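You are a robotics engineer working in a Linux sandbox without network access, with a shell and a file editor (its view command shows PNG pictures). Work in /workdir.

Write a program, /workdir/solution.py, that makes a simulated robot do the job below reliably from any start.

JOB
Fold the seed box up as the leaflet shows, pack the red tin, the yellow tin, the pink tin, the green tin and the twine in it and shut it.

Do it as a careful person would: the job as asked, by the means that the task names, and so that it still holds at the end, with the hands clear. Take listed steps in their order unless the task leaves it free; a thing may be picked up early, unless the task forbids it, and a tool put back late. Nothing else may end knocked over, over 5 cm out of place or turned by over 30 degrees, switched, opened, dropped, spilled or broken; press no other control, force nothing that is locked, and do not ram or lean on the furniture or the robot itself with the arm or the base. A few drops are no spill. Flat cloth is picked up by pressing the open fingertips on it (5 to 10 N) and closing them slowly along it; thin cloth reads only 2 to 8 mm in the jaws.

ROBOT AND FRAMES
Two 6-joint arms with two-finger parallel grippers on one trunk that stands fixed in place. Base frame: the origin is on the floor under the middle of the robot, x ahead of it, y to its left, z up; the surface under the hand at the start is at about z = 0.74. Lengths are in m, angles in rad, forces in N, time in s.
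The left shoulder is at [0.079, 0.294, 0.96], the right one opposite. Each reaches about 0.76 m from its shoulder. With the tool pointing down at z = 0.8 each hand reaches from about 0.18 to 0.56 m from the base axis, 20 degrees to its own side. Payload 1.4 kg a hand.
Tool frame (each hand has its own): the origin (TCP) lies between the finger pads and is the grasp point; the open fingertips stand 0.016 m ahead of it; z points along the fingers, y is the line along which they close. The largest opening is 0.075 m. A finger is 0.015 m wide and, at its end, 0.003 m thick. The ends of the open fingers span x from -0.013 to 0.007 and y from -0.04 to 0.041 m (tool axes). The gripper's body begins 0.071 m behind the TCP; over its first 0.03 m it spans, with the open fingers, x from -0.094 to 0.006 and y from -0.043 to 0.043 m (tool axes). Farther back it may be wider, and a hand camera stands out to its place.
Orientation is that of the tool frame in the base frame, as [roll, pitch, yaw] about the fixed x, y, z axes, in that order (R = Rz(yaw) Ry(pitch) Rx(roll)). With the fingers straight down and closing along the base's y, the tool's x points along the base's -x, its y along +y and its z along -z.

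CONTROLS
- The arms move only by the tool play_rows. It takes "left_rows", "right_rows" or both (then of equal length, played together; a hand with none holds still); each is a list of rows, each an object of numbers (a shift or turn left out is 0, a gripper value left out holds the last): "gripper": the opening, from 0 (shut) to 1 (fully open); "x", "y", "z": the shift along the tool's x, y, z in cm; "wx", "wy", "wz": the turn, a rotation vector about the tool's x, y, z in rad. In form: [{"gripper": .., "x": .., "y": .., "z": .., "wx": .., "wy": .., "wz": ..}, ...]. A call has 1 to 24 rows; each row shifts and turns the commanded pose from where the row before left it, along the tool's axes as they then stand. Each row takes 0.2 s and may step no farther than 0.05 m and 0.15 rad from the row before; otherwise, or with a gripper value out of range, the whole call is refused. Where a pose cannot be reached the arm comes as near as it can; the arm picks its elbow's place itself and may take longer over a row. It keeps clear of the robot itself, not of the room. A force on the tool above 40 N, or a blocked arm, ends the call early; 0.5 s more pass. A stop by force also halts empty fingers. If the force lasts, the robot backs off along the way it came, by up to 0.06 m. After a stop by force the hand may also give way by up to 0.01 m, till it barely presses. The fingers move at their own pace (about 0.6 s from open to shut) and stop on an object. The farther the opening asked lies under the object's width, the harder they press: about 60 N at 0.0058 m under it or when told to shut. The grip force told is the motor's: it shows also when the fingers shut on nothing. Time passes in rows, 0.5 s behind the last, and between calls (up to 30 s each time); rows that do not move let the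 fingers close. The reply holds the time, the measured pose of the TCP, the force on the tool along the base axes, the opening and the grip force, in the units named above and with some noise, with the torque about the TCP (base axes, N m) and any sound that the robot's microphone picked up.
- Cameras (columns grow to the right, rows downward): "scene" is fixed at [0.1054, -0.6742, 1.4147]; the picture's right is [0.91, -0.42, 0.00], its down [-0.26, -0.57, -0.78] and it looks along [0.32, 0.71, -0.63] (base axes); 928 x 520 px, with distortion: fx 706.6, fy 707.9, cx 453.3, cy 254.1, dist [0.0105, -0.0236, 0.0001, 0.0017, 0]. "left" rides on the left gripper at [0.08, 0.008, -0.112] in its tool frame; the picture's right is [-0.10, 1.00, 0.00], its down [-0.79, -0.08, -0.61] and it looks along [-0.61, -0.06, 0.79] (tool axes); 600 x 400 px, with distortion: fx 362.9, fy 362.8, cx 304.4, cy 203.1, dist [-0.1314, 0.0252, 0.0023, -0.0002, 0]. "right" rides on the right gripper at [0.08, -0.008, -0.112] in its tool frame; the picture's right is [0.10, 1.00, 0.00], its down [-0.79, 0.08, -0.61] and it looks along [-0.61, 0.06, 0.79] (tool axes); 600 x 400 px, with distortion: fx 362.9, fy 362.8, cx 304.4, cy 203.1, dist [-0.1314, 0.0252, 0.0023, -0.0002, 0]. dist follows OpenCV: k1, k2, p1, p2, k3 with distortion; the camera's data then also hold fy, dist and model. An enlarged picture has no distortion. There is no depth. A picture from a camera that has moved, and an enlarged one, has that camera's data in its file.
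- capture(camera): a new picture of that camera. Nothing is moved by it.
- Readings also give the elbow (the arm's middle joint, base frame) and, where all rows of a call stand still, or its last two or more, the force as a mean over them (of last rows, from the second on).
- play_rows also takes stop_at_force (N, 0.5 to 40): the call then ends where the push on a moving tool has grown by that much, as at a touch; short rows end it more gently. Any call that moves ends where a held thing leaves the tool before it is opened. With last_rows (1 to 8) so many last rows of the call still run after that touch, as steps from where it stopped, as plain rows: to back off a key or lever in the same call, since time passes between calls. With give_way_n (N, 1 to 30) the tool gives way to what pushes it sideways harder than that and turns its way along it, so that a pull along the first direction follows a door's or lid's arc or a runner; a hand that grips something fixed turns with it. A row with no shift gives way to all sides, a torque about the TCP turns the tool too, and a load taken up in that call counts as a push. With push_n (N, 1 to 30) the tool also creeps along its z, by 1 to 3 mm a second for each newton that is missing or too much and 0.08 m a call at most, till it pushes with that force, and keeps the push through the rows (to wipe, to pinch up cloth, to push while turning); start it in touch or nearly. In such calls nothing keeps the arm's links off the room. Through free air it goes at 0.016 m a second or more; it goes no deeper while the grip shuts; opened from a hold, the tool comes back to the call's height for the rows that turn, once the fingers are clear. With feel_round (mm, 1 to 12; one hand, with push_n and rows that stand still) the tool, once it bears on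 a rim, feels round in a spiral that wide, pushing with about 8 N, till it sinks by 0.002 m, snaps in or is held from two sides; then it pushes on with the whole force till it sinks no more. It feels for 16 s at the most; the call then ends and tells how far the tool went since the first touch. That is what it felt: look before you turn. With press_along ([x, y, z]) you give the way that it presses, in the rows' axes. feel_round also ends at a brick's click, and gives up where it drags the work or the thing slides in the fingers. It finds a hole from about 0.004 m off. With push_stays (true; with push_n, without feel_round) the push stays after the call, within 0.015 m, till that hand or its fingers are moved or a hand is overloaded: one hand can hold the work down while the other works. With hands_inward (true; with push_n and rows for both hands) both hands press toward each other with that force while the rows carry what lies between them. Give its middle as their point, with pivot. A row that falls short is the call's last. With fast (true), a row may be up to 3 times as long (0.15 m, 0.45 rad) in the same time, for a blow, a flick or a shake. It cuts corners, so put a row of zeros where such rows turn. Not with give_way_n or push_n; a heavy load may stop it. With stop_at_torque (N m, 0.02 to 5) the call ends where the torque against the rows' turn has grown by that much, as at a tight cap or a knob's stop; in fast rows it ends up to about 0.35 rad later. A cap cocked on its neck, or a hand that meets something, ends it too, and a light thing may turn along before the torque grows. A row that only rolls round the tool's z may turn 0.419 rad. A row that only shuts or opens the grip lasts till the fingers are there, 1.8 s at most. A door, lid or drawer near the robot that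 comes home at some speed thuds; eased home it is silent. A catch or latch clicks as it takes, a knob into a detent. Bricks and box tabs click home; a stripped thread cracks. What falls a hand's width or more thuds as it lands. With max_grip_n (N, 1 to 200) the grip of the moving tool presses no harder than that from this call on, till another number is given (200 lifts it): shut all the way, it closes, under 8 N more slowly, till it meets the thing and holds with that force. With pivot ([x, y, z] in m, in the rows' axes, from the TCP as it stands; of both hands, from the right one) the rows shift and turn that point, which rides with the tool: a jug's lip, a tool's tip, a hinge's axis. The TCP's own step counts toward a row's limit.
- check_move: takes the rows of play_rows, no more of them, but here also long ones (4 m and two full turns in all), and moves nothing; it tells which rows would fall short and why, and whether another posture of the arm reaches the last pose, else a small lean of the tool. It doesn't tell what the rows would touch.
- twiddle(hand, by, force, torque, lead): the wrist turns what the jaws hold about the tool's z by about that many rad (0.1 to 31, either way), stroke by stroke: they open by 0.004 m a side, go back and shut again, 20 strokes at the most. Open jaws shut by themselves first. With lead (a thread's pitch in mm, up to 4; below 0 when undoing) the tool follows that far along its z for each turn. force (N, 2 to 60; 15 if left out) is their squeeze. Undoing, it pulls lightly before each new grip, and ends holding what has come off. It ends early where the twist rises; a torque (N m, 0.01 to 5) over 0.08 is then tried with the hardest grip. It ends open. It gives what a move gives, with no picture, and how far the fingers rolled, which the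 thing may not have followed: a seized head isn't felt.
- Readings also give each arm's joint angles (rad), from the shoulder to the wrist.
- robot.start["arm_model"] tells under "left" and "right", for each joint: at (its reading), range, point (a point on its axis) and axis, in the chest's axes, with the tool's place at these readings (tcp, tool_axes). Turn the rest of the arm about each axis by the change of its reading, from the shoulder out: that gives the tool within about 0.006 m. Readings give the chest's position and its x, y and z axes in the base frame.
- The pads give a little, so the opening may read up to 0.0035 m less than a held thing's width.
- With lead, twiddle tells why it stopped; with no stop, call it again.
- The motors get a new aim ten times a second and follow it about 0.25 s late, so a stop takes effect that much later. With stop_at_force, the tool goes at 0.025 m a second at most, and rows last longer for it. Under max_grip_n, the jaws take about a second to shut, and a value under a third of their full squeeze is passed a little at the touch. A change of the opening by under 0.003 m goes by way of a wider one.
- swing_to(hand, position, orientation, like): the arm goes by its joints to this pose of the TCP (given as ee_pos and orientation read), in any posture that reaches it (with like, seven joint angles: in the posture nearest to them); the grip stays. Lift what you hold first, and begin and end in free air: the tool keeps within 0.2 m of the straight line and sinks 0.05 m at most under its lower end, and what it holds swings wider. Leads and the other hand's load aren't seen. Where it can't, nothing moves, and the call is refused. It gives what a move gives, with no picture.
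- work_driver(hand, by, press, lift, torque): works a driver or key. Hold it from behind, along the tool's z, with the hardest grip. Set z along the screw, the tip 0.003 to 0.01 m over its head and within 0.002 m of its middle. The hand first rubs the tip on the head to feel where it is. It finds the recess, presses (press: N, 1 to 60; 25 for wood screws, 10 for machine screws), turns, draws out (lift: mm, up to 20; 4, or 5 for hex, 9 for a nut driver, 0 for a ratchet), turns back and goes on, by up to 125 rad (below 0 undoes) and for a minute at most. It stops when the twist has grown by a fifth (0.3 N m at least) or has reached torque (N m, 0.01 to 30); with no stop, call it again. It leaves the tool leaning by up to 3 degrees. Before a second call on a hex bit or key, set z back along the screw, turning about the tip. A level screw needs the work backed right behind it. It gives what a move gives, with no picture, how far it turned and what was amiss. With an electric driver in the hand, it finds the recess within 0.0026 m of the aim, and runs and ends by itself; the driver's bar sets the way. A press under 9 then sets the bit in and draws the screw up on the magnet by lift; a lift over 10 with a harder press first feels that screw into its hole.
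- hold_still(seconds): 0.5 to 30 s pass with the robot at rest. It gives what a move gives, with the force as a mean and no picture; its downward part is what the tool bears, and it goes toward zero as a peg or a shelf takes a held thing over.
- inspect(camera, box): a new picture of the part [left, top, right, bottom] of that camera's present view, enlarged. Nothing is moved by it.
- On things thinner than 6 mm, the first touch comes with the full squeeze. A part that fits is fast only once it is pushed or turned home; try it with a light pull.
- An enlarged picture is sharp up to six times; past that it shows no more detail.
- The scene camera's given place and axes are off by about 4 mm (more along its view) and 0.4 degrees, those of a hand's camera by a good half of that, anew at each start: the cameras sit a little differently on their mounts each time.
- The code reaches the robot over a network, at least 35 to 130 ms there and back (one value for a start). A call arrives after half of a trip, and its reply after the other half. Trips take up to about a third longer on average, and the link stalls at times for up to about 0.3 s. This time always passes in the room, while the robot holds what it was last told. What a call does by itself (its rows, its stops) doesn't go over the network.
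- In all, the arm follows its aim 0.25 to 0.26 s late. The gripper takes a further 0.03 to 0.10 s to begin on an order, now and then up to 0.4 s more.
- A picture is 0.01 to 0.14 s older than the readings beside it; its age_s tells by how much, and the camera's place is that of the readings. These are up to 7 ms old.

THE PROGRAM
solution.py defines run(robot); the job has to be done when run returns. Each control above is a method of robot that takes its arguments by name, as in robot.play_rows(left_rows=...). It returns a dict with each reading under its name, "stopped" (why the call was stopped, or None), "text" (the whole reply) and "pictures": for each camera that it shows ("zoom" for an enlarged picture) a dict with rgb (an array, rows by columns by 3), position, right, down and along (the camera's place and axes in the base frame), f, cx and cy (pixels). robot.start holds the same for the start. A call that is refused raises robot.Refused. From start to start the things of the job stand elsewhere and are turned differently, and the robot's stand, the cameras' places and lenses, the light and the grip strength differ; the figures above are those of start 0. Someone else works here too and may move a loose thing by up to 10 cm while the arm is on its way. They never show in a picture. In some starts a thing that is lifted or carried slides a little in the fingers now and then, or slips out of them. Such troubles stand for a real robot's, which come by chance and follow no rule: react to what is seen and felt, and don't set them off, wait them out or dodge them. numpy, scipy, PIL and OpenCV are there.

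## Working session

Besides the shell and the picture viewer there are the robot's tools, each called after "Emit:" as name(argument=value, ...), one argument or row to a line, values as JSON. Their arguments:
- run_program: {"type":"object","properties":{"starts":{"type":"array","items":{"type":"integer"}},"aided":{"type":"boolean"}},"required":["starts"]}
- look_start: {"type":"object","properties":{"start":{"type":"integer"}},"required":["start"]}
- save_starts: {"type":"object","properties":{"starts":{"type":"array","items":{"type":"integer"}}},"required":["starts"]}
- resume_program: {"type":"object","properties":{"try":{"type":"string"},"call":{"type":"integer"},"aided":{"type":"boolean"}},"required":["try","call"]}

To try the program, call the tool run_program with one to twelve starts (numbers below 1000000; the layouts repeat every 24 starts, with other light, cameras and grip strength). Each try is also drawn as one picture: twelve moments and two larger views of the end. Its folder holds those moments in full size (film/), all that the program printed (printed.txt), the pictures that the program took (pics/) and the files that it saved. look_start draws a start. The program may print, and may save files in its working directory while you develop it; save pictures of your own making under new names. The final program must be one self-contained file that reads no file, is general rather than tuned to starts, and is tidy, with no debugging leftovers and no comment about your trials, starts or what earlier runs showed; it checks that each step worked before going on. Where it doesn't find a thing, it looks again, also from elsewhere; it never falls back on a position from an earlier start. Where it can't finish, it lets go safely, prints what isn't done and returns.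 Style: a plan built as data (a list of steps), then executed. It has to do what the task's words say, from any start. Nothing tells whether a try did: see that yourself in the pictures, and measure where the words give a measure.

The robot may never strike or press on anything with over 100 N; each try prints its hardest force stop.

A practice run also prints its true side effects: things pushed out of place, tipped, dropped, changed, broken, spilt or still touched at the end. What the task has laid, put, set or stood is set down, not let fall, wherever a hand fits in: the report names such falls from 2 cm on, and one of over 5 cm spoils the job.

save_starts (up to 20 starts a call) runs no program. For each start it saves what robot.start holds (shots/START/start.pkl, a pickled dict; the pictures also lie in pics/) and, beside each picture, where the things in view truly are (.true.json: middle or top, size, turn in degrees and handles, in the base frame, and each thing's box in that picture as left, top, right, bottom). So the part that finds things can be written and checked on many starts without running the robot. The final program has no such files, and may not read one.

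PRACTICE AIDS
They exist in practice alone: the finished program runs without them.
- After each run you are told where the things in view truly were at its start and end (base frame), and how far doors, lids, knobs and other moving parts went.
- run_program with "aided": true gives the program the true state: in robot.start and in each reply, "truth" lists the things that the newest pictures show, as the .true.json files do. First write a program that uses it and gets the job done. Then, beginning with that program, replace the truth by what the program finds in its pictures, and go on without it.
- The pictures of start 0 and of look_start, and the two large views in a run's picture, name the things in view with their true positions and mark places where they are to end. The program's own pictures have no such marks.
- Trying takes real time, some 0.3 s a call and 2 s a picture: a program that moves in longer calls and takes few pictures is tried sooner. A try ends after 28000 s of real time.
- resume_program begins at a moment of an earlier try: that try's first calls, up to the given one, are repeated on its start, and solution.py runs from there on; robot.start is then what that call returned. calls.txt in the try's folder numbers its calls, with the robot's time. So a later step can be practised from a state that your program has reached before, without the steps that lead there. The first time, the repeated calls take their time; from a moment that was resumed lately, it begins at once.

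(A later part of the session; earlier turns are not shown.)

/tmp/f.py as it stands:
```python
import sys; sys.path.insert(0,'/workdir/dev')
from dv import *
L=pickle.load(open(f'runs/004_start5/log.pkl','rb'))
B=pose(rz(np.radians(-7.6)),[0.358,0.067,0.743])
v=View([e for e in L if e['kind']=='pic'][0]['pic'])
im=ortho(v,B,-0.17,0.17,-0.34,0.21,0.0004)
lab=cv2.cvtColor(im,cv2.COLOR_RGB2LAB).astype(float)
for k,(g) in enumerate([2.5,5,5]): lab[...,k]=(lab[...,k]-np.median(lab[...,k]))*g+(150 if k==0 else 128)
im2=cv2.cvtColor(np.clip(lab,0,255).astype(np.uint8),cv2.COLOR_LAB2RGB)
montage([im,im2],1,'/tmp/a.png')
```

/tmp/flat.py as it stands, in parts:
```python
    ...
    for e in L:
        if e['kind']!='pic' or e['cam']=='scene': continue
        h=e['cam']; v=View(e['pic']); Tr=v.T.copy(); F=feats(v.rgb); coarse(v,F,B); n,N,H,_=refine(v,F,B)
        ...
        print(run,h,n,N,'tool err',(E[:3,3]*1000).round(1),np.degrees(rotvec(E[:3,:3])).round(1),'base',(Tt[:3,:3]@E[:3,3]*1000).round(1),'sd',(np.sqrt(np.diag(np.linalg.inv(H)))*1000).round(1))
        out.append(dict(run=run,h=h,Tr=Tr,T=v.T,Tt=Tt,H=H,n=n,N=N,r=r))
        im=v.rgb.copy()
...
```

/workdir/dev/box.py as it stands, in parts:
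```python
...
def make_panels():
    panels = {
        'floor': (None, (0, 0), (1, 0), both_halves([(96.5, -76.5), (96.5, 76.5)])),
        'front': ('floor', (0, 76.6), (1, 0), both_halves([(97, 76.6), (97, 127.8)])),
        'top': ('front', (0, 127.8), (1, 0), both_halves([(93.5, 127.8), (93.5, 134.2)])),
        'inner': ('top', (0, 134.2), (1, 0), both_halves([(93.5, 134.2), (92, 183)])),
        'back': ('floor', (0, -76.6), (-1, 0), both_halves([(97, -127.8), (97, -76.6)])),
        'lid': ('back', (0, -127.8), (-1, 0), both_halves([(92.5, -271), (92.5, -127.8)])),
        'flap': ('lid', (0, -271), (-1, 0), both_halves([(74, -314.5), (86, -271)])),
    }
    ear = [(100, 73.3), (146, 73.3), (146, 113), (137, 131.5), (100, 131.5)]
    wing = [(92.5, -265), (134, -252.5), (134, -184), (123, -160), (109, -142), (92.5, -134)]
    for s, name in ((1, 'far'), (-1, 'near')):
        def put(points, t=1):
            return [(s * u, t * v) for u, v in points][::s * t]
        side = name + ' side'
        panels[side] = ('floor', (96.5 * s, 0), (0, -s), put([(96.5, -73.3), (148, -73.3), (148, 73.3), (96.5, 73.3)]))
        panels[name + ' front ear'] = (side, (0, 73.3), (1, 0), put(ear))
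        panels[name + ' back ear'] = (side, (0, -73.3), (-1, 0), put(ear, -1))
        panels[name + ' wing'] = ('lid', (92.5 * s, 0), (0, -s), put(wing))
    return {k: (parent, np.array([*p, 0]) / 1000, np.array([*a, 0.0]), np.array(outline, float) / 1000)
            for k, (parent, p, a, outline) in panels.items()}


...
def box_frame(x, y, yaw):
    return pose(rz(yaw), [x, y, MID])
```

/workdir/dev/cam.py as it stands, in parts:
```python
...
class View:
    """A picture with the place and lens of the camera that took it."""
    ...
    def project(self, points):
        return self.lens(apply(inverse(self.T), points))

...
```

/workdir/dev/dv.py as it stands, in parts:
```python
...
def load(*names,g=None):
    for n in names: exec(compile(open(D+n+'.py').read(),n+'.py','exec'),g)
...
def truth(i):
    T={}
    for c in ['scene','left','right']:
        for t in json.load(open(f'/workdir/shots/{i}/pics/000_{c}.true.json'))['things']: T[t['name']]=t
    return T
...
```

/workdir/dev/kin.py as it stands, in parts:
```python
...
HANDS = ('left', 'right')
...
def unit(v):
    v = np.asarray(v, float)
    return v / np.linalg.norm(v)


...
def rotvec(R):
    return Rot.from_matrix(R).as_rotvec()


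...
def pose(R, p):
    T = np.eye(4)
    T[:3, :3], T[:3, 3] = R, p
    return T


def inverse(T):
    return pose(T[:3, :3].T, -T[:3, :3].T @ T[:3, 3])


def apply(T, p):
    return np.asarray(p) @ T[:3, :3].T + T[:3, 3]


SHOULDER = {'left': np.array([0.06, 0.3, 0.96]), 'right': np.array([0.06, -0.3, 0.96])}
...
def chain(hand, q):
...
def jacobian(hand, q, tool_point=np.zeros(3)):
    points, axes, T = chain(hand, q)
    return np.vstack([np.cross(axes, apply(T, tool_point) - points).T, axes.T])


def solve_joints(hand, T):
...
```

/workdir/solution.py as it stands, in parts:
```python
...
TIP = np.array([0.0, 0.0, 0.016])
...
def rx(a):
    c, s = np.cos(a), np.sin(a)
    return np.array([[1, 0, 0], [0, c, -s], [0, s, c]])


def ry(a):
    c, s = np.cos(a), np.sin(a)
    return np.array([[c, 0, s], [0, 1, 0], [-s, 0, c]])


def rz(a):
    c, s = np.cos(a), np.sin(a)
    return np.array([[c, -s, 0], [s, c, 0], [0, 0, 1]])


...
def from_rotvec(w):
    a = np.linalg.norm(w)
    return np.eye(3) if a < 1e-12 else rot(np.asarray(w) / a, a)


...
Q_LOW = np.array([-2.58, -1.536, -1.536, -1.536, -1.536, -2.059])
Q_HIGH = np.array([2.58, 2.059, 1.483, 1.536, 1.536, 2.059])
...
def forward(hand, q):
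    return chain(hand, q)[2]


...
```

View /tmp/a.png

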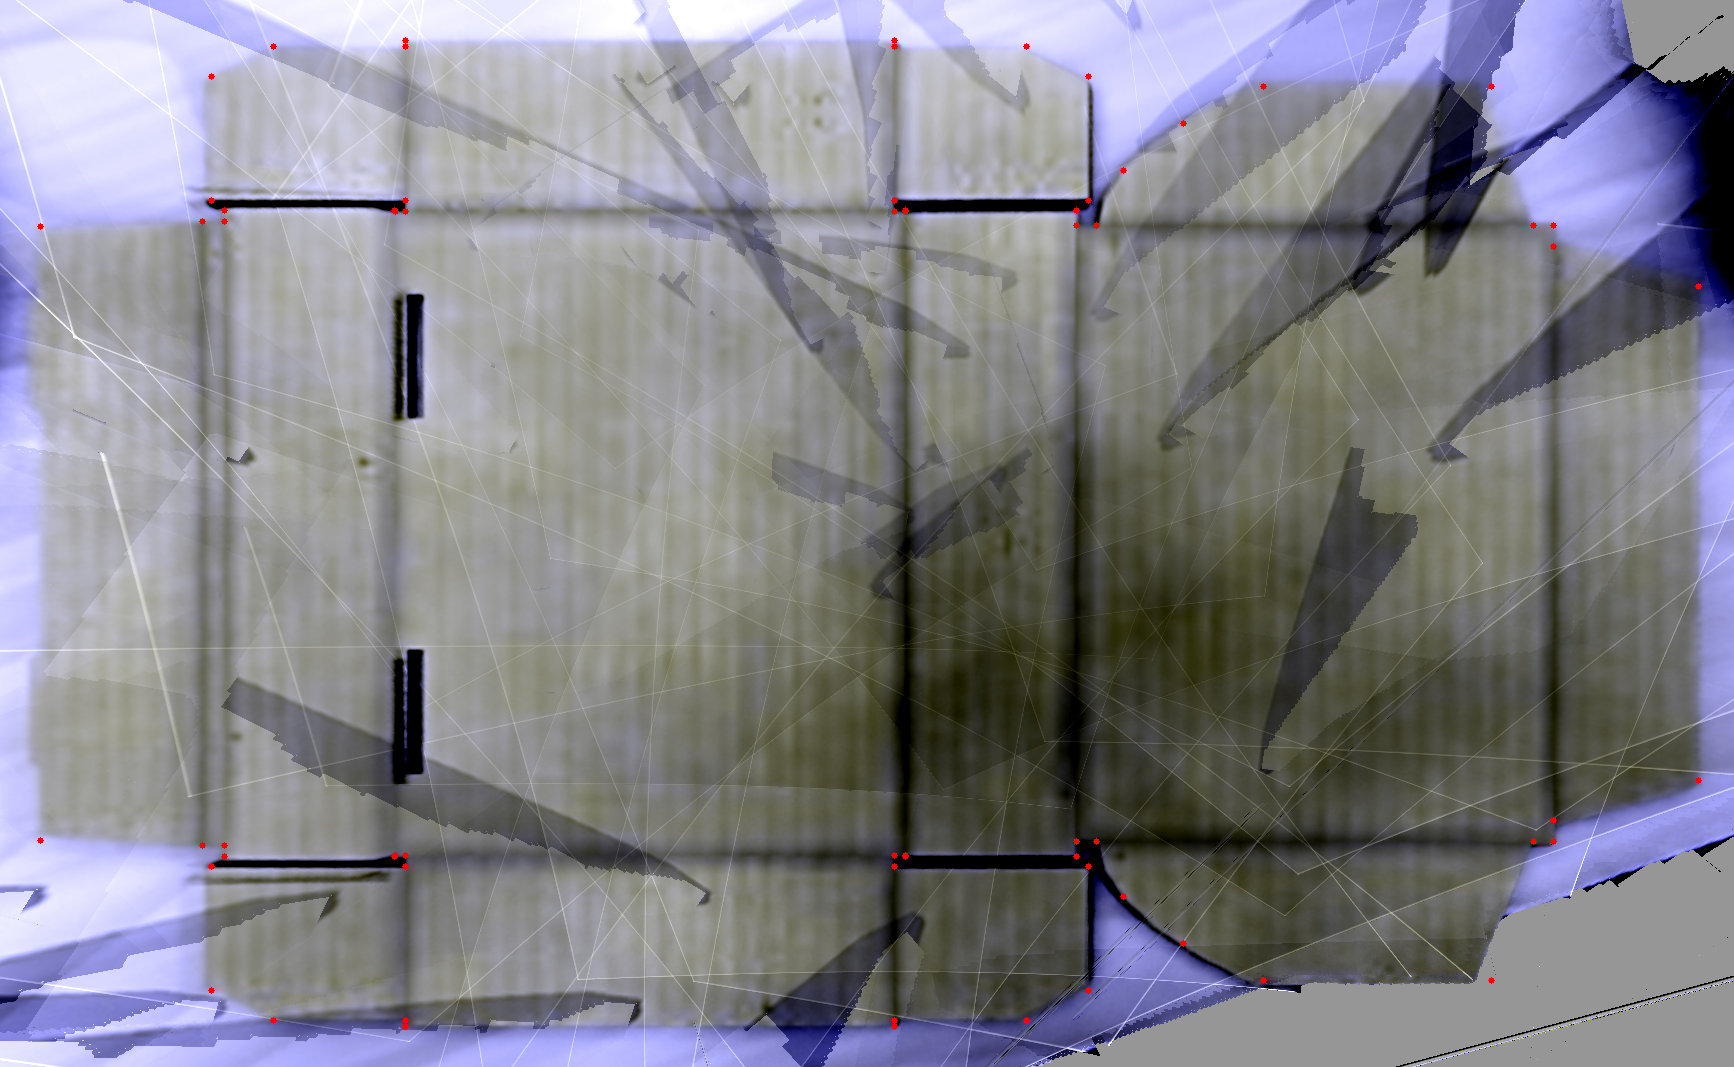

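```bash
cd /workdir/dev; python3 - <<'E'
s=open('box.py').read()
s=s.replace("(92, 183)","(91.5, 184)").replace("(146, 113), (137, 131.5), (100, 131.5)","(146, 114), (137, 132), (100, 132)").replace("(92.5, -265), (134, -252.5), (134, -184), (123, -160), (109, -142), (92.5, -134)","(92.5, -265), (134.5, -249), (134.5, -182), (123, -159), (109, -141.5), (92.5, -133.5)")
open('box.py','w').write(s)
s=open('/tmp/flat.py').read()
s=s.replace("n=n,N=N,r=r))","n=n,N=N,r=r,qc=solve_joints(h,last['cmd'][h])[0]))").replace("        if e['kind']!='pic' or e['cam']=='scene': continue","        if e['kind']=='move': last=e\n        if e['kind']!='pic' or e['cam']=='scene': continue")
open('/tmp/flat.py','w').write(s)
E
python3 /tmp/flat.py >/dev/null; cat > /tmp/cal.py <<'E'
import sys; sys.path.insert(0,'/workdir/dev')
from dv import *
out=pickle.load(open('/tmp/cal.pkl','rb'))
def grav(h,q):
    P,A,T=chain(h,q); ms=[(1.5,(P[1]+P[2])/2,1),(1.0,(P[2]+P[3])/2,2),(0.45,(P[3]+P[4])/2,3),(0.4,P[4],4),(0.7,apply(T,[-0.04,0,-0.1]),5)]
    return np.array([sum(np.cross(c-P[j],[0,0,-9.81*m])@A[j] for m,c,l in ms if l>=j) for j in range(6)])
for run in ['004_start5','004_start10']:
 for h in HANDS:
  D=[d for d in out if d['run']==run and d['h']==h and d['n']>0.62*d['N']]
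  for model in ['shift','shift+dir','shift+dir+flex','shift+dir+lash','shift+dir+lash+gain','shift+dir+lash+tilt','shift+dir+lash+link']:
    As=[];ys=[]
    for d in D:
        q=solve_joints(h,d['Tt'])[0]; C=inverse(d['Tt'])@d['Tr']; J=jacobian(h,q,C[:3,3]); R=d['Tr'][:3,:3]; Jc=np.vstack([R.T@J[:3],R.T@J[3:]])
        E=inverse(d['Tr'])@d['T']; y=np.r_[E[:3,3],rotvec(E[:3,:3])]
        A=[Jc*0.04,np.diag([.002]*3+[.004]*3)]; g=grav(h,q)
        if 'shift' in model: A.append(np.vstack([R.T*.01,np.zeros((3,3))]))
        if 'dir' in model: A.append(Jc*np.tanh((d['qc']-q)/0.004)*0.005)
        if 'flex' in model: A.append(Jc*g*0.005)
        if 'lash' in model: A.append(Jc*np.tanh(g/0.03)*0.005)
        if 'gain' in model: A.append(Jc*q*0.01)
        if 'link' in model:
            P,_,_=chain(h,q); A.append(np.vstack([R.T@np.array([unit(P[2]-P[1]),unit(P[3]-P[2]),unit(P[4]-P[3])]).T*.003,np.zeros((3,3))]))
        if 'tilt' in model:
            p=d['Tr'][:3,3]-SHOULDER[h]; K=np.array([np.cross(e,p) for e in np.eye(3)]).T
            A.append(np.vstack([R.T@K*.01,R.T*.01])[:,:2])
        As.append(np.hstack(A)); ys.append(y)
    n=As[0].shape[1]; H=np.eye(n); b=np.zeros(n); ev=0
    for d,A,y in zip(D,As,ys):
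        W=np.linalg.inv(np.linalg.inv(d['H'])*.5+np.diag([.0005]*3+[.002]*3)**2); H+=A.T@W@A; b+=A.T@W@y; ev+=y@W@y
    x=np.linalg.solve(H,b); es=[];chi=0; ev=ev-b@x+np.linalg.slogdet(H)[1]
    for d,A,y in zip(D,As,ys):
        e=y-A@x; R=d['Tr'][:3,:3]; v=View.__new__(View); al=R[:,2]-0.3*R[:,1]; pt=al*(0.742-d['Tr'][2,3])/al[2]
        es.append(np.r_[R@e[:3]+np.cross(R@e[3:],pt),R@e[3:]]); chi+=e@d['H']@e
    print(run[4:],h,model,'rms',(np.sqrt(np.mean(np.square(es),0))*1000).round(1),'ev',round(ev),'off',(x[:6]*40).round(0),x[12:].round(1))
E
python3 /tmp/cal.py
```

```text
start5 left shift rms [0.8 1.7 1.7 6.1 5.1 5.9] ev 261 off [ -0.  -5.  20.  -2.  20. -13.] [ 0.4 -0.3 -0.1]
start5 left shift+dir rms [1.  1.5 1.6 5.7 4.1 6. ] ev 234 off [  1.  -6.  21.  -3.  19. -12.] [ 0.3 -0.3 -0.  -0.5 -0.3 -0.5 -0.6 -0.3 -0.1]
start5 left shift+dir+flex rms [0.8 1.5 1.5 6.1 3.6 6. ] ev 220 off [  1. -14.   5.   3.  18. -12.] [ 0.3 -0.3 -0.1 -0.5 -0.3 -0.2 -0.3 -0.4 -0.1  0.   0.1  0.5  1.3  1.   0.2]
start5 left shift+dir+lash rms [0.9 1.4 1.6 5.7 3.7 5.6] ev 216 off [  1.  -4.  17.  -0.  18. -12.] [ 0.3 -0.3  0.1 -0.5 -0.3 -0.5 -0.2 -0.2 -0.1  0.  -0.   0.1  0.7  0.3  1.3]
start5 left shift+dir+lash+gain rms [0.8 1.4 1.7 5.8 3.8 5.6] ev 217 off [ -7.  -7.  10.  14.  19. -12.] [ 0.3 -0.2 -0.2 -0.3 -0.3 -0.3 -0.1 -0.2 -0.   0.  -0.   0.   0.5  0.3  1.  -1.1  0.1 -0.3 -0.5 -0.1  0. ]
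start5 left shift+dir+lash+tilt rms [0.9 1.3 1.5 5.7 3.6 4.9] ev 215 off [ -0.   1.  14.   2.  14. -14.] [ 0.3 -0.2  0.  -0.6 -0.3 -0.3 -0.1 -0.2 -0.2  0.   0.   0.   0.7  0.3  0.9  0.1 -0.6]
start5 left shift+dir+lash+link rms [0.9 1.4 1.6 5.5 3.8 5.4] ev 211 off [  1.  -4.   6.  11.  19. -12.] [ 0.5 -0.4 -0.5 -0.4 -0.3 -0.3 -0.1 -0.2 -0.1  0.  -0.   0.   0.6  0.3  1.3  0.  -1.2 -0.6]
start5 right shift rms [2.2 1.1 1.9 9.3 8.1 7.3] ev 529 off [ 16.  -3.  20. -26. -28. -25.] [0.2 0.  0.1]
start5 right shift+dir rms [1.7 1.1 1.9 9.8 7.3 6.7] ev 510 off [ 13.   0.  11. -20. -28. -28.] [ 0.1  0.   0.2 -0.5 -0.  -0.2 -0.6 -0.4 -0.3]
start5 right shift+dir+flex rms [1.7 1.1 1.8 9.2 7.8 6.5] ev 492 off [ 12.   5.  -5. -29. -28. -29.] [ 0.   0.1  0.5 -0.5 -0.  -0.1 -0.2 -0.3 -0.2  0.  -0.1  0.9  1.   2.5  0. ]
start5 right shift+dir+lash rms [1.8 1.  2.  7.7 7.7 6.1] ev 471 off [ 14.  -0.  16. -25. -29. -27.] [ 0.1  0.1  0.5 -0.5  0.  -0.2 -0.4 -0.4 -0.2  0.  -0.   0.1  0.6  1.  -0.1]
start5 right shift+dir+lash+gain rms [1.7 0.9 1.7 7.7 7.4 5.6] ev 447 off [ 11.  -5.  28. -11. -29. -28.] [ 0.2  0.2  0.3 -0.4 -0.  -0.1 -0.3 -0.4 -0.5  0.  -0.   0.1  0.1  1.2 -0.3  0.3 -1.1 -1.8 -1.8  0.3  0.2]
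start5 right shift+dir+lash+tilt rms [1.8 0.9 1.8 6.6 7.1 5.6] ev 435 off [ 13.  26.  11. -20. -19. -27.] [ 0.   0.   0.3 -0.5 -0.1 -0.2 -0.5 -0.4 -0.2  0.   0.1  0.   0.5  0.8 -0.1  1.1 -2.5]
start5 right shift+dir+lash+link rms [1.7 0.9 1.8 7.7 7.8 6.2] ev 458 off [ 14.   3.  16. -29. -29. -27.] [ 0.4  0.3  0.5 -0.4 -0.  -0.1 -0.4 -0.4 -0.2  0.   0.   0.   0.4  1.1 -0.2 -0.9 -0.8 -1.2]
start10 left shift rms [0.7 1.5 0.9 4.7 5.5 6.7] ev 285 off [-10. -10.  36.  24.  40.  10.] [ 1.4 -0.2  0. ]
start10 left shift+dir rms [0.6 1.1 0.9 4.  5.4 6.4] ev 231 off [-7. -8. 19. 41. 40. 14.] [ 1.2 -0.3 -0.2 -0.6 -0.5 -0.7 -1.  -0.3 -0.4]
start10 left shift+dir+flex rms [0.4 1.  0.9 4.5 5.6 6.3] ev 218 off [ -9. -28.  19.  48.  39.  13.] [ 1.3 -0.3 -0.4 -0.5 -0.5 -0.4 -0.7 -0.3 -0.4  0.   0.3  0.   1.4  0.4  0.1]
start10 left shift+dir+lash rms [0.6 0.8 0.9 4.5 5.5 5.7] ev 208 off [-8. -8. 21. 37. 38. 13.] [ 1.2 -0.3 -0.1 -0.6 -0.4 -0.6 -0.2 -0.4 -0.5  0.  -0.   0.1  1.1  0.   1.3]
start10 left shift+dir+lash+gain rms [0.5 0.7 0.9 4.9 5.9 5.6] ev 216 off [-10. -19.  22.  48.  38.  13.] [ 1.3 -0.3 -0.3 -0.5 -0.5 -0.5 -0.2 -0.4 -0.5  0.  -0.1  0.1  0.9  0.3  1.2 -0.1  0.6 -0.2 -0.4  0.3  0. ]
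start10 left shift+dir+lash+tilt rms [0.5 0.6 0.7 4.  5.1 4.7] ev 190 off [-10.   5.  18.  40.  30.  10.] [ 1.3 -0.1 -0.1 -0.6 -0.3 -0.4 -0.3 -0.3 -0.4  0.   0.   0.1  0.7  0.2  0.6  0.1 -1.4]
start10 left shift+dir+lash+link rms [0.5 0.8 0.9 4.4 5.3 5.6] ev 208 off [-9. -8. 12. 47. 38. 13.] [ 1.4 -0.3 -0.5 -0.5 -0.4 -0.6 -0.3 -0.3 -0.5  0.  -0.   0.   1.   0.1  1.3  0.2 -0.9 -0.2]
start10 right shift rms [1.6 1.2 1.2 3.8 2.9 6.5] ev 349 off [-3.  0. 17. 35. 22. 17.] [ 1.3 -0.3 -0. ]
start10 right shift+dir rms [1.4 0.6 1.1 3.6 2.8 5. ] ev 299 off [-3.  8. 10. 34. 22. 17.] [ 1.3 -0.5  0.  -1.  -0.2 -0.2 -0.1 -0.3 -0.4]
start10 right shift+dir+flex rms [1.2 0.7 1.1 3.4 3.  5.1] ev 279 off [-4.  9. -2. 33. 23. 17.] [ 1.2 -0.4  0.1 -1.  -0.1  0.   0.  -0.3 -0.3  0.  -0.   0.4  1.9  0.1  0.1]
start10 right shift+dir+lash rms [1.2 0.5 1.1 3.1 3.2 4.6] ev 274 off [-5. 10.  5. 35. 24. 15.] [ 1.2 -0.4  0.1 -1.  -0.1 -0.2 -0.3 -0.4 -0.2  0.   0.   0.   0.6 -0.3  1.4]
start10 right shift+dir+lash+gain rms [1.2 0.6 1.1 3.4 3.  3.8] ev 273 off [-8.  0. 12. 45. 23. 13.] [ 1.3 -0.3 -0.1 -1.  -0.1 -0.1 -0.  -0.3 -0.5  0.   0.   0.   0.4 -0.4  1.7  0.4  0.  -0.6 -0.8 -0.5  0.3]
start10 right shift+dir+lash+tilt rms [1.1 0.5 0.9 3.  2.8 2.7] ev 223 off [-6.  8.  7. 37. 39. 17.] [ 1.2 -0.4 -0.  -1.  -0.1 -0.2 -0.2 -0.4 -0.3  0.   0.   0.   0.6 -0.3  0.5 -1.1 -1.3]
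start10 right shift+dir+lash+link rms [1.2 0.6 1.1 3.1 3.  4.7] ev 274 off [-5. 13.  1. 37. 23. 15.] [ 1.2 -0.4 -0.1 -0.9 -0.2 -0.1 -0.2 -0.4 -0.1  0.   0.   0.   0.5 -0.2  1.4  0.1 -0.3 -0.9]
```

```bash
cd /workdir/dev; cat > /tmp/kp.py <<'E'
import sys; sys.path.insert(0,'/workdir/dev')
from dv import *
def grav(h,q):
    P,A,T=chain(h,q); ms=[(1.5,(P[1]+P[2])/2,1),(1.0,(P[2]+P[3])/2,2),(0.45,(P[3]+P[4])/2,3),(0.4,P[4],4),(0.7,apply(T,[-0.04,0,-0.1]),5)]
    return np.array([sum(np.cross(c-P[j],[0,0,-9.81*m])@A[j] for m,c,l in ms if l>=j) for j in range(6)])
for run in ['004_start5','004_start10']:
  L=pickle.load(open(f'/workdir/runs/{run}/log.pkl','rb'))
  for h in HANDS:
    X=[];Y=[];G=[];S=[];pq=None
    for e in L:
        if e['kind']!='move' or h not in e['hands']: continue
        r=e['r']; q=solve_joints(h,pose(Rot.from_euler('xyz',r[h+'_orientation']).as_matrix(),r[h+'_ee_pos']))[0]; qc=solve_joints(h,e['cmd'][h])[0]
        if pq is not None:
            X.append(qc-q); Y.append(-jacobian(h,q).T@np.r_[r[h+'_contact_force'],r[h+'_torque']]); G.append(grav(h,q)); S.append(q-pq)
        pq=q
    X,Y,G,S=map(np.array,(X,Y,G,S)); print(run,h)
    for j in range(6):
        A=np.c_[X[:,j],np.ones(len(X))]; c=np.linalg.lstsq(A,Y[:,j],rcond=None)[0]
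        m=np.abs(S[:,j])>0.004; A2=np.c_[np.sign(S[m,j]),np.ones(m.sum())]; c2=np.linalg.lstsq(A2,X[m,j],rcond=None)[0]
        print('  ',j,'kp,bias',c.round(2),'res',np.std(A@c-Y[:,j]).round(3),'band,bias',(c2*1000).round(1),'res',(1000*np.std(A2@c2-X[m,j])).round(1),'g',G[:,j].mean().round(2))
E
python3 /tmp/kp.py
```

```text
004_start5 left
   0 kp,bias [8.32 0.01] res 0.257 band,bias [3.4 2.3] res 2.1 g 0.0
   1 kp,bias [-13.04  -0.13] res 0.338 band,bias [15.1 -1.8] res 5.0 g 9.82
   2 kp,bias [59.01  0.01] res 0.598 band,bias [ 6.8 -0.8] res 8.5 g 4.74
   3 kp,bias [-28.57  -0.09] res 0.6 band,bias [ 4.9 -1.4] res 5.0 g 0.04
   4 kp,bias [0.18 0.02] res 0.067 band,bias [ 5.6 -4.2] res 6.2 g -0.02
   5 kp,bias [1.14 0.01] res 0.074 band,bias [5.2 0.9] res 3.0 g -0.0
004_start5 right
   0 kp,bias [21.37 -0.09] res 0.259 band,bias [4.6 0.3] res 2.8 g 0.0
   1 kp,bias [-9.05 -0.11] res 0.413 band,bias [15.3  1.6] res 5.8 g 10.59
   2 kp,bias [54.58  0.29] res 0.604 band,bias [ 5.2 -7.9] res 11.0 g 4.85
   3 kp,bias [-31.99   0.04] res 0.605 band,bias [4.5 3.5] res 7.3 g 0.19
   4 kp,bias [-1.02 -0.02] res 0.11 band,bias [ 5.4 -3. ] res 5.2 g 0.05
   5 kp,bias [ 3.78 -0.01] res 0.09 band,bias [8.2 2.3] res 3.3 g 0.0
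004_start10 left
   0 kp,bias [ 1.88 -0.1 ] res 0.284 band,bias [3.7 2.1] res 2.6 g 0.0
   1 kp,bias [-8.06 -0.12] res 0.25 band,bias [11.7  1.7] res 3.2 g 9.14
   2 kp,bias [38.29  0.07] res 0.579 band,bias [ 6.8 -7.5] res 8.5 g 4.72
   3 kp,bias [-6.33 -0.09] res 0.498 band,bias [3.4 5.3] res 5.7 g 0.06
   4 kp,bias [ 1.31 -0.03] res 0.103 band,bias [ 7.1 -0.1] res 5.1 g -0.02
   5 kp,bias [ 0.49 -0.01] res 0.082 band,bias [6.3 0.7] res 3.4 g -0.0
004_start10 right
   0 kp,bias [23.91  0.08] res 0.284 band,bias [ 4.5 -1.4] res 2.6 g 0.0
   1 kp,bias [-2.25 -0.17] res 0.404 band,bias [13.  -2.3] res 7.2 g 11.0
   2 kp,bias [32.56 -0.2 ] res 0.633 band,bias [ 4.3 -2.6] res 11.1 g 4.99
   3 kp,bias [-26.75  -0.22] res 0.535 band,bias [2.4 1.6] res 8.3 g 0.15
   4 kp,bias [0.96 0.  ] res 0.106 band,bias [7.2 1.5] res 4.6 g 0.05
   5 kp,bias [7.51 0.02] res 0.081 band,bias [ 8.8 -0.8] res 3.4 g 0.0
```

```bash
cd /workdir/dev; cat > mot.py <<'E'
DOWN = np.diag([-1.0, 1.0, -1.0])
OPEN = 0.075
FRICTION = np.array([4.5, 13.5, 8.0, 4.5, 7.5, 7.5]) / 1000
STIFFNESS = np.array([80.0, 80.0, 80.0, 10.0, 10.0, 10.0])
PLAY = 0.0022
# An arm's errors: joint zeros, shift and tilt of its mount, shift and turn of its camera.
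ERROR_SPREAD = np.array([0.035] * 6 + [0.01, 0.005, 0.004] + [0.01] * 2 + [0.0015] * 3 + [0.004] * 3)


class Trouble(Exception):
    pass


def attitude(yaw, pitch=0.0, roll=0.0):
    """Fingers down, pitched away from the camera, rolled along the closing line, then turned (degrees)."""
    y, p, r = np.radians([yaw, pitch, roll])
    return rz(y) @ rx(r) @ ry(-p) @ DOWN


def at_tip(R, tip):
    return pose(R, np.asarray(tip) - R @ TIP)


def between(A, B, s):
    R = A[:3, :3] @ from_rotvec(s * rotvec(A[:3, :3].T @ B[:3, :3]))
    return at_tip(R, (1 - s) * apply(A, TIP) + s * apply(B, TIP))


def read_pose(hand, reading):
    return pose(Rot.from_euler('xyz', reading[hand + '_orientation']).as_matrix(), reading[hand + '_ee_pos'])


def mount(hand, error):
    R = from_rotvec([error[9], error[10], 0.0])
    return pose(R, SHOULDER[hand] - R @ SHOULDER[hand] + error[6:9])


def wrist_sag(hand, q):
    points, axes, T = chain(hand, q)
    torque = np.sum(np.cross(apply(T, [-0.035, 0, -0.11]) - points, [0, 0, -9.0]) * axes, 1)
    return np.tanh(torque / 0.05) * [0, 0, 0, 0.004, 0.002, 0.004]


def true_pose(hand, q, side, error):
    return mount(hand, error) @ forward(hand, q + error[:6] + wrist_sag(hand, q) - PLAY * side)


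class Key:
    """Where a hand is to be: tool pose, opening (m) and the force it is to push with (N, base axes)."""

    def __init__(self, T, grip=None, push=(0, 0, 0), speed=0.15, by_joints=False, rest=0):
        self.T, self.grip, self.push = T, grip, np.array(push, float)
        self.speed, self.by_joints, self.rest = speed, by_joints, rest


class Arm:
    def __init__(self, hand, reading):
        self.hand = hand
        self.error = np.zeros(17)
        self.side, self.bias, self.push = np.zeros(6), np.zeros(6), np.zeros(3)
        self.sent = read_pose(hand, reading)
        self.read(reading)
        self.aim = self.q.copy()
        self.grip = self.width

    def read(self, reading):
        self.q = solve_joints(self.hand, read_pose(self.hand, reading))[0]
        self.width = reading[self.hand + '_gripper_width']
        self.force = np.array(reading.get(self.hand + '_mean force', reading[self.hand + '_contact_force']))

    @property
    def T(self):
        return true_pose(self.hand, self.q, self.side, self.error)

    @property
    def tip(self):
        return apply(self.T, TIP)

    @property
    def goal(self):
        return true_pose(self.hand, self.aim, self.side, self.error)

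    def joints(self, T):
        q, room = solve_joints(self.hand, inverse(mount(self.hand, self.error)) @ T)
        q = q - self.error[:6]
        return q - wrist_sag(self.hand, q), min(room + 0.03, np.min(q - Q_LOW), np.min(Q_HIGH - q))

    def row(self, q, push, grip):
        """The row that leads the joints to q, allowing for their friction and for the push."""
        self.side = np.clip(self.side + (q - self.aim - PLAY * self.side) / 0.004, -1, 1)
        self.aim, self.push = q + PLAY * self.side, push
        lead = jacobian(self.hand, q, TIP)[:3].T @ push / STIFFNESS
        command = np.clip(self.aim + FRICTION * self.side + self.bias + lead, Q_LOW + 0.005, Q_HIGH - 0.005)
        T = forward(self.hand, command)
        step = inverse(self.sent) @ T
        shift, turn = step[:3, 3], rotvec(step[:3, :3])
        share = min(1.0, 0.0495 / max(np.linalg.norm(shift), 1e-9), 0.149 / max(np.linalg.norm(turn), 1e-9))
        self.sent = self.sent @ pose(from_rotvec(turn * share), shift * share)
        row = dict(zip(('x', 'y', 'z', 'wx', 'wy', 'wz'), map(float, np.r_[100 * shift, turn] * share)))
        if grip is not None and abs(grip - self.grip) > 1e-6:
            self.grip = grip
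            row['gripper'] = float(np.clip(grip / OPEN, 0, 1))
        return row


class Hands:
    def __init__(self, robot):
        self.robot = robot
        self.reading = robot.start
        self.arm = {h: Arm(h, robot.start) for h in HANDS}

    def __getitem__(self, hand):
        return self.arm[hand]

    def take(self, reply):
        self.reading = reply
        for arm in self.arm.values():
            arm.read(reply)

    def play(self, rows, **options):
        count = len(next(iter(rows.values())))
        for k in range(0, count, 24):
            reply = self.robot.play_rows(**{h + '_rows': r[k:k + 24] for h, r in rows.items()}, **options)
            self.take(reply)
            if reply['stopped'] or 'short' in reply['text']:
                print('!!', reply['stopped'], [l for l in reply['text'].split('\n') if 'short' in l])

    def move(self, paths, **options):
        """Leads each hand through its keys; the hands pass their n-th keys together."""
        rows = {h: [] for h in paths}
        for n in range(max(map(len, paths.values()))):
            keys = {h: path[min(n, len(path) - 1)] for h, path in paths.items()}
            legs = {h: self.leg(self[h], key) for h, key in keys.items()}
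            count = max(c for c, _ in legs.values())
            rest = max(key.rest for key in keys.values())
            for h, key in keys.items():
                arm, grip, push = self[h], self[h].grip, self[h].push
                for k in range(count + rest):
                    s = min(1.0, (k + 1) / count)
                    width = None if key.grip is None else grip + s * (key.grip - grip)
                    if width is not None and s < 1 and min(abs(width - arm.grip), abs(width - key.grip)) < 0.0035:
                        width = None
                    rows[h].append(arm.row(legs[h][1](s), push + s * (key.push - push), width))
        self.play(rows, **options)

    @staticmethod
    def leg(arm, key):
        A, start = arm.goal, arm.aim - PLAY * arm.side
        end, room = arm.joints(key.T)
        if room < -0.01:
            print('!! out of reach', arm.hand, round(room, 3), end.round(2))

        def joints(s):
            return start + s * (end - start) if key.by_joints else arm.joints(between(A, key.T, s))[0]
        poses = [forward(arm.hand, joints(s)) for s in np.linspace(0, 1, 5)]
        way = 4 * max(np.linalg.norm(P[:3, 3] - Q[:3, 3]) for P, Q in zip(poses, poses[1:]))
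        turn = 4 * max(np.linalg.norm(rotvec(P[:3, :3].T @ Q[:3, :3])) for P, Q in zip(poses, poses[1:]))
        return max(1, int(np.ceil(max(way / min(0.2 * key.speed, 0.042), turn / min(1.6 * key.speed, 0.13)) - 0.05))), joints

    def settle(self, hands, within=0.0012, tries=3):
        """Works off what the joints' friction has left of the way; only for hands that touch nothing."""
        for _ in range(tries):
            rows = {}
            for arm in map(self.arm.get, hands):
                if np.linalg.norm(apply(arm.goal, TIP) - arm.tip) > within:
                    miss, side = arm.aim - arm.q, arm.side.copy()
                    turned = (miss * side < 0) & (np.abs(miss) > 0.003)
                    arm.bias = np.clip(arm.bias + np.where(turned, 0.6, 1.0) * miss, -0.03, 0.03)
                    target = arm.aim - PLAY * side
                    arm.side = np.where(turned, np.sign(miss), side)
                    arm.aim = target + PLAY * arm.side
                    rows[arm.hand] = [arm.row(target, arm.push, None)]
            if not rows:
                break
            self.play(rows)
E
cat > dbg.py <<'E'
import pickle, time
np.set_printoptions(precision=1, suppress=True, linewidth=200)
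SHORT={'left side':'FS','right side':'NS','left front ear':'FFE','left back ear':'FBE','right front ear':'NFE','right back ear':'NBE','front wall':'front','wall top':'top','inner wall':'inner','back wall':'back','lid':'lid','lid flap':'flap','left lid wing':'FW','right lid wing':'NW'}
def tr(r):
    out=[]
    for t in r.get('truth') or []:
        if t['name']=='seed box': out.insert(0,f"box {t['centre']} {(t['yaw'])%360-180} tilt {t['tilt']}")
        elif t['name'][9:] in SHORT and t['name'].startswith('seed box'): out.append(f"{SHORT[t['name'][9:]]}={t['now']:.0f}")
    return ' '.join(out)
def true_box(r):
    P={t['name']:t for t in r['truth']}; b=P['seed box']
    return box_frame(b['centre'][0],b['centre'][1],np.radians(b['yaw']-180))
def rep(H,B,label,hands=HANDS):
    s=f"[{H.reading['time_s']:.0f}] {label}:"
    for h in hands:
        a=H[h]; t=apply(inverse(B),a.tip)*1000; g=apply(inverse(B),apply(a.goal,TIP))*1000
        s+=f" {h[0].upper()} tip {t} err {t-g} w {a.width*1000:.1f} F {B[:3,:3].T@a.force} dq {((a.q-a.aim)*1000).round(0).astype(int)}"
    print(s,'|',tr(H.reading), [l for l in H.reading['text'].split('\n') if 'sound' in l or 'click' in l or 'hear' in l] or '')
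def snap(H,B,cam='scene',r=0.2,c=(0,0,0.02)):
    if cam=='scene':
        v=View(H.robot.start['pictures']['scene']) if 'scene' in H.robot.start.get('pictures',{}) else SCENE
        p=apply(B,c); u=v.project(p); k=r*v.f[0]/np.linalg.norm(p-v.T[:3,3])
        x=H.robot.inspect(camera='scene',box=[int(max(0,u[0]-k)),int(max(0,u[1]-k*.56)),int(min(927,u[0]+k)),int(min(519,u[1]+k*.56))])
    else: x=H.robot.capture(camera=cam)
    print('    snap',cam,tr(x)); return x
E
cat > /tmp/cal2.py <<'E'
import sys; sys.path.insert(0,'/workdir/dev')
from dv import *
load('box','mot',g=globals())
from scipy.optimize import least_squares
out=pickle.load(open('/tmp/cal.pkl','rb')); CAL={}
for run in ['004_start5','004_start10']:
 for h in HANDS:
  D=[d for d in out if d['run']==run and d['h']==h and d['n']>0.62*d['N']]
  def res(x):
    e=x*ERROR_SPREAD; r=[x]
    for d in D:
        q=solve_joints(h,d['Tt'])[0]; C=inverse(d['Tt'])@d['Tr']
        T=true_pose(h,q,np.tanh((d['qc']-q)/0.004),e)@C@pose(from_rotvec(e[14:]),e[11:14]); E=inverse(T)@d['T']
        W=np.linalg.inv(np.linalg.inv(d['H'])*.5+np.diag([.0005]*3+[.003]*3)**2); r.append(np.linalg.cholesky(W).T@np.r_[E[:3,3],rotvec(E[:3,:3])])
    return np.concatenate(r)
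  s=least_squares(res,np.zeros(17),loss='soft_l1',f_scale=2); CAL[(int(run[9:]),h)]=(s.x*ERROR_SPREAD).round(4).tolist(); print(s.cost,(s.x*ERROR_SPREAD*1000).round(1))
open('/workdir/dev/cal.py','w').write('CAL='+repr(CAL)+'\n')
E
python3 /tmp/cal2.py
cat > e2.py <<'E'
def run(robot):
    H=Hands(robot); n=10 if robot.start['left_ee_pos'][1]>0.18 else 5
    for h in HANDS: H[h].error=np.array(CAL[n,h])
    B=box_frame(.392,.126,np.radians(-19.3)) if n==10 else box_frame(.3577,.0668,np.radians(-7.6))
    def K(u,v,w,yaw,pitch=0,roll=0,f=(0,0,0),**k): return Key(B@at_tip(attitude(yaw,pitch,roll),np.array([u,v,w])/1000),push=B[:3,:3]@np.array(f,float),**k)
    # right holds the floor's back part
    H.move({'right':[K(-20,-60,60,60,20,0,grip=0,by_joints=True)],'left':[K(120,40,120,-90,0,-10,grip=0.07,by_joints=True)]}); rep(H,B,'over')
    H.move({'right':[K(-20,-60,8,60,20,0)],'left':[K(120,40,20,-90,0,-10)]}); rep(H,B,'low'); 
    for i in range(3): H.settle(HANDS,tries=1); rep(H,B,'settle')
    H.move({'right':[K(-20,-60,1.5,60,20,0,speed=0.03),K(-20,-60,1.5,60,20,0,f=(0,0,-8),rest=1)]}); rep(H,B,'hold'); snap(H,B)
    # left: lateral stiffness with the tips pressed on the card
    H.move({'left':[K(60,40,20,-90,0,0,grip=0),K(60,40,1.5,-90,0,0,speed=0.03),K(60,40,1.5,-90,0,0,f=(0,0,-8),rest=1)]}); rep(H,B,'press',['left'])
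    for f in [(2,0,-8),(4,0,-8),(0,0,-8),(0,2,-8),(0,4,-8),(0,0,-8)]:
        H.move({'left':[K(60,40,1.5,-90,0,0,f=f,rest=2)]}); rep(H,B,f'lat {f}',['left'])
    # shut fingers lift the far side by its edge
    H.move({'left':[K(60,40,20,-90),K(158,30,20,-90,0,0),K(158,30,6,-90,0,0,speed=0.05)]}); H.settle(['left']); rep(H,B,'out',['left'])
    H.move({'left':[K(158,30,-1.5,-90,0,0,speed=0.02,f=(0,0,-1),rest=1)]}); rep(H,B,'table',['left']); snap(H,B,'left')
    H.move({'left':[K(151,30,-1.5,-90,0,0,speed=0.02,f=(-2.5,0,0),rest=1)]}); rep(H,B,'edge',['left'])
    for a in [10,20,30,45,60,75,90]:
        c,s=np.cos(np.radians(a)),np.sin(np.radians(a)); r=51.5 if a<25 else 40
        H.move({'left':[K(96.5+r*c+3+1.5*s,30,r*s-3*c,-90,0,-a/4,speed=0.03,f=(-2.5 if a<15 else -1 if a<25 else 0,0,0))]}); rep(H,B,f'a{a}',['left'])
        if a in(20,90): snap(H,B)
    H.move({'left':[K(165,30,40,-90,0,0,speed=0.08)]}); rep(H,B,'released',['left']); snap(H,B)
    H.take(robot.hold_still(seconds=5)); rep(H,B,'5s',['left'])
    H.move({'left':[K(165,30,10,-90,0,0,speed=0.08)]})
    for a in [45,90,110,130]:
        c,s=np.cos(np.radians(a)),np.sin(np.radians(a)); r=38
        H.move({'left':[K(96.5+r*c+4.5*s,30,r*s-4.5*c,-90,0,-a/5,speed=0.06)]}); rep(H,B,f'a{a}',['left'])
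    snap(H,B)
    H.move({'left':[K(140,30,60,-90,0,0,speed=0.08)]}); rep(H,B,'released',['left']); snap(H,B)
    H.take(robot.hold_still(seconds=5)); rep(H,B,'5s',['left'])
E
cat > mk <<'E'
#!/bin/bash
cd /workdir/dev; for f in "$@"; do cat $f.py; echo; echo; done > ../solution.py; python3 -m py_compile ../solution.py
E
chmod +x mk; ./mk kin cam box mot dbg cal e2
cat > fake.py <<'E'
import sys; sys.path.insert(0,'/workdir/dev')
import dv, numpy as np
from dv import *
class Fake:
    """Moves exactly as told; for catching slips of the pen and poses out of reach."""
    Refused=type('Refused',(Exception,),{})
    def __init__(s,i):
        s.start=dv.start(i); s.start['truth']=list(dv.truth(i).values()); s.r=dict(s.start); s.n=0
        s.T={h:pose(Rot.from_euler('xyz',s.r[h+'_orientation']).as_matrix(),s.r[h+'_ee_pos']) for h in HANDS}
    def play_rows(s,**k):
        s.r=dict(s.r); s.n+=1
        for h in HANDS:
            for row in k.get(h+'_rows',[]):
                s.T[h]=s.T[h]@pose(from_rotvec([row.get(a,0) for a in('wx','wy','wz')]),[row.get(a,0)/100 for a in 'xyz'])
                if 'gripper' in row: s.r[h+'_gripper_width']=row['gripper']*.075
            s.r[h+'_ee_pos']=s.T[h][:3,3].tolist(); s.r[h+'_orientation']=Rot.from_matrix(s.T[h][:3,:3]).as_euler('xyz').tolist()
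        s.r['time_s']+=0.6+0.2*max(len(k.get(h+'_rows',[])) for h in HANDS); return s.r
    def hold_still(s,seconds): return s.r
    def capture(s,camera): return dict(pictures=s.start['pictures'])
    def inspect(s,camera,box): return dict(pictures={'zoom':s.start['pictures'][camera]})
if __name__=='__main__':
    g={}; exec(compile(open('/workdir/solution.py').read(),'solution.py','exec'),g)
    for i in sys.argv[1:]:
        f=Fake(int(i)); g['run'](f); print('time',f.r['time_s'],'calls',f.n)
E
python3 fake.py 5 10 | grep '!!\|^time'
```

```text
37.9070883627771 [  1.3   4.9  17.3  -0.7  16.4 -11.4   2.9  -2.7   1.1  -3.4  -7.7   0.5  -2.5   0.9  -2.6  -2.6  -2.8]
100.74351515637207 [  8.8  27.6  -2.4 -14.7 -21.  -30.3  -2.1   1.4   3.4   7.1 -20.6   0.3  -0.    2.5  -8.4  -6.   -5.6]
31.83008851134209 [ -9.1  10.   18.4  40.5  32.1  10.7  12.2  -1.7  -0.5  -2.2 -17.3  -1.   -1.3  -1.5   0.4  -2.   -0.4]
48.36862919429701 [ -6.6  22.7   6.   33.6  36.7  13.9  10.7  -3.9   2.9  -1.9 -19.1  -0.4   0.9  -0.9   0.9   0.9   1.3]
!! out of reach left -0.37 [-0.5  1.3 -1.4  1.8 -0.1  1.2]
!! out of reach left -0.1 [-0.5  1.5 -1.3  1.5 -0.1  1.2]
!! out of reach left -0.313 [-0.5  1.5 -1.4  1.6 -0.1  1.2]
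!! out of reach left -0.505 [-0.5  1.5 -1.4  1.7 -0.1  1.2]
!! out of reach left -0.652 [-0.5  1.5 -1.4  1.8 -0.1  1.2]
!! out of reach left -0.766 [-0.5  1.5 -1.4  1.8 -0.2  1.2]
!! out of reach left -0.357 [-0.5  1.5 -1.4  1.8 -0.1  1.2]
!! out of reach left -0.419 [-0.5  1.5 -1.4  1.8 -0.2  1.2]
!! out of reach left -0.486 [-0.5  1.5 -1.4  1.8 -0.2  1.2]
time 41.79999999999998 calls 31
!! out of reach left -0.438 [-0.5  1.3 -1.4  1.8 -0.1  1.4]
!! out of reach left -0.134 [-0.5  1.5 -1.4  1.5 -0.1  1.4]
!! out of reach left -0.34 [-0.5  1.5 -1.4  1.6 -0.1  1.4]
!! out of reach left -0.544 [-0.5  1.5 -1.4  1.7 -0.1  1.4]
!! out of reach left -0.7 [-0.5  1.5 -1.4  1.7 -0.1  1.4]
!! out of reach left -0.821 [-0.5  1.5 -1.4  1.8 -0.1  1.4]
!! out of reach left -0.384 [-0.5  1.5 -1.4  1.7 -0.1  1.4]
!! out of reach left -0.449 [-0.5  1.5 -1.4  1.8 -0.1  1.4]
!! out of reach left -0.519 [-0.5  1.5 -1.4  1.8 -0.1  1.4]
time 40.79999999999998 calls 31
```

```bash
cd /workdir/dev; python3 - <<'E'
s=open('e2.py').read()
s=s.replace("-90,0,-10","-90,0,15").replace("-90,0,-a/4","-90,0,15+a/5").replace("-90,0,-a/5","-90,0,15+a/7").replace("-90,0,0","-90,0,15").replace("20,-90)","20,-90,0,15)").replace(",30,",",55,").replace("60,40,","70,60,").replace("-20,-60,","-30,-68,").replace("60,20,0","75,28,0")
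s=s.replace("    # right holds","""    if n==5: return photos(H,B)
    # right holds""")
s+='''
def photos(H,B):
    log=[]
    def shot(c):
        r=H.robot.capture(camera=c); C=inverse(read_pose(c,H.reading))@View(r['pictures'][c]).T; e=H[c].error
        log.append(dict(pic=r['pictures'][c],T=H[c].T@C@pose(from_rotvec(e[14:]),e[11:14]),L=H['left'].T,R=H['right'].T,w=(H['left'].width,H['right'].width)))
    H.move({'right':[Key(at_tip(attitude(90,35),[0.36,-0.12,0.83]),by_joints=True)],'left':[Key(at_tip(attitude(0),[0.33,0.1,0.79]),grip=0.0,by_joints=True)]})
    for yaw,pitch,roll,g in [(0,0,0,0),(0,0,0,.075),(-90,0,0,0),(-90,0,0,.075),(80,0,0,.0),(80,0,0,.075),(-45,0,0,.03),(-130,0,0,.03),(0,0,-50,0.0),(0,0,-50,0.075),(-90,35,0,.075),(-90,35,0,0)]:
        H.move({'left':[Key(at_tip(attitude(yaw,pitch,roll),[0.36,0.14,0.78]),grip=g,by_joints=True,rest=4,speed=.2)]}); shot('right')
        r=H.robot.inspect(camera='right',box=[200,60,400,194]); log[-1]['zoom']=r['pictures']['zoom']
    pickle.dump(log,open('log.pkl','wb'))
'''
open('e2.py','w').write(s)
E
./mk kin cam box mot dbg cal e2; python3 fake.py 10 | grep '!!\|^time';  python3 fake.py 5 2>&1| grep '!!\|^time'
```

```text
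time 39.8 calls 31
time 41.60000000000001 calls 14
```

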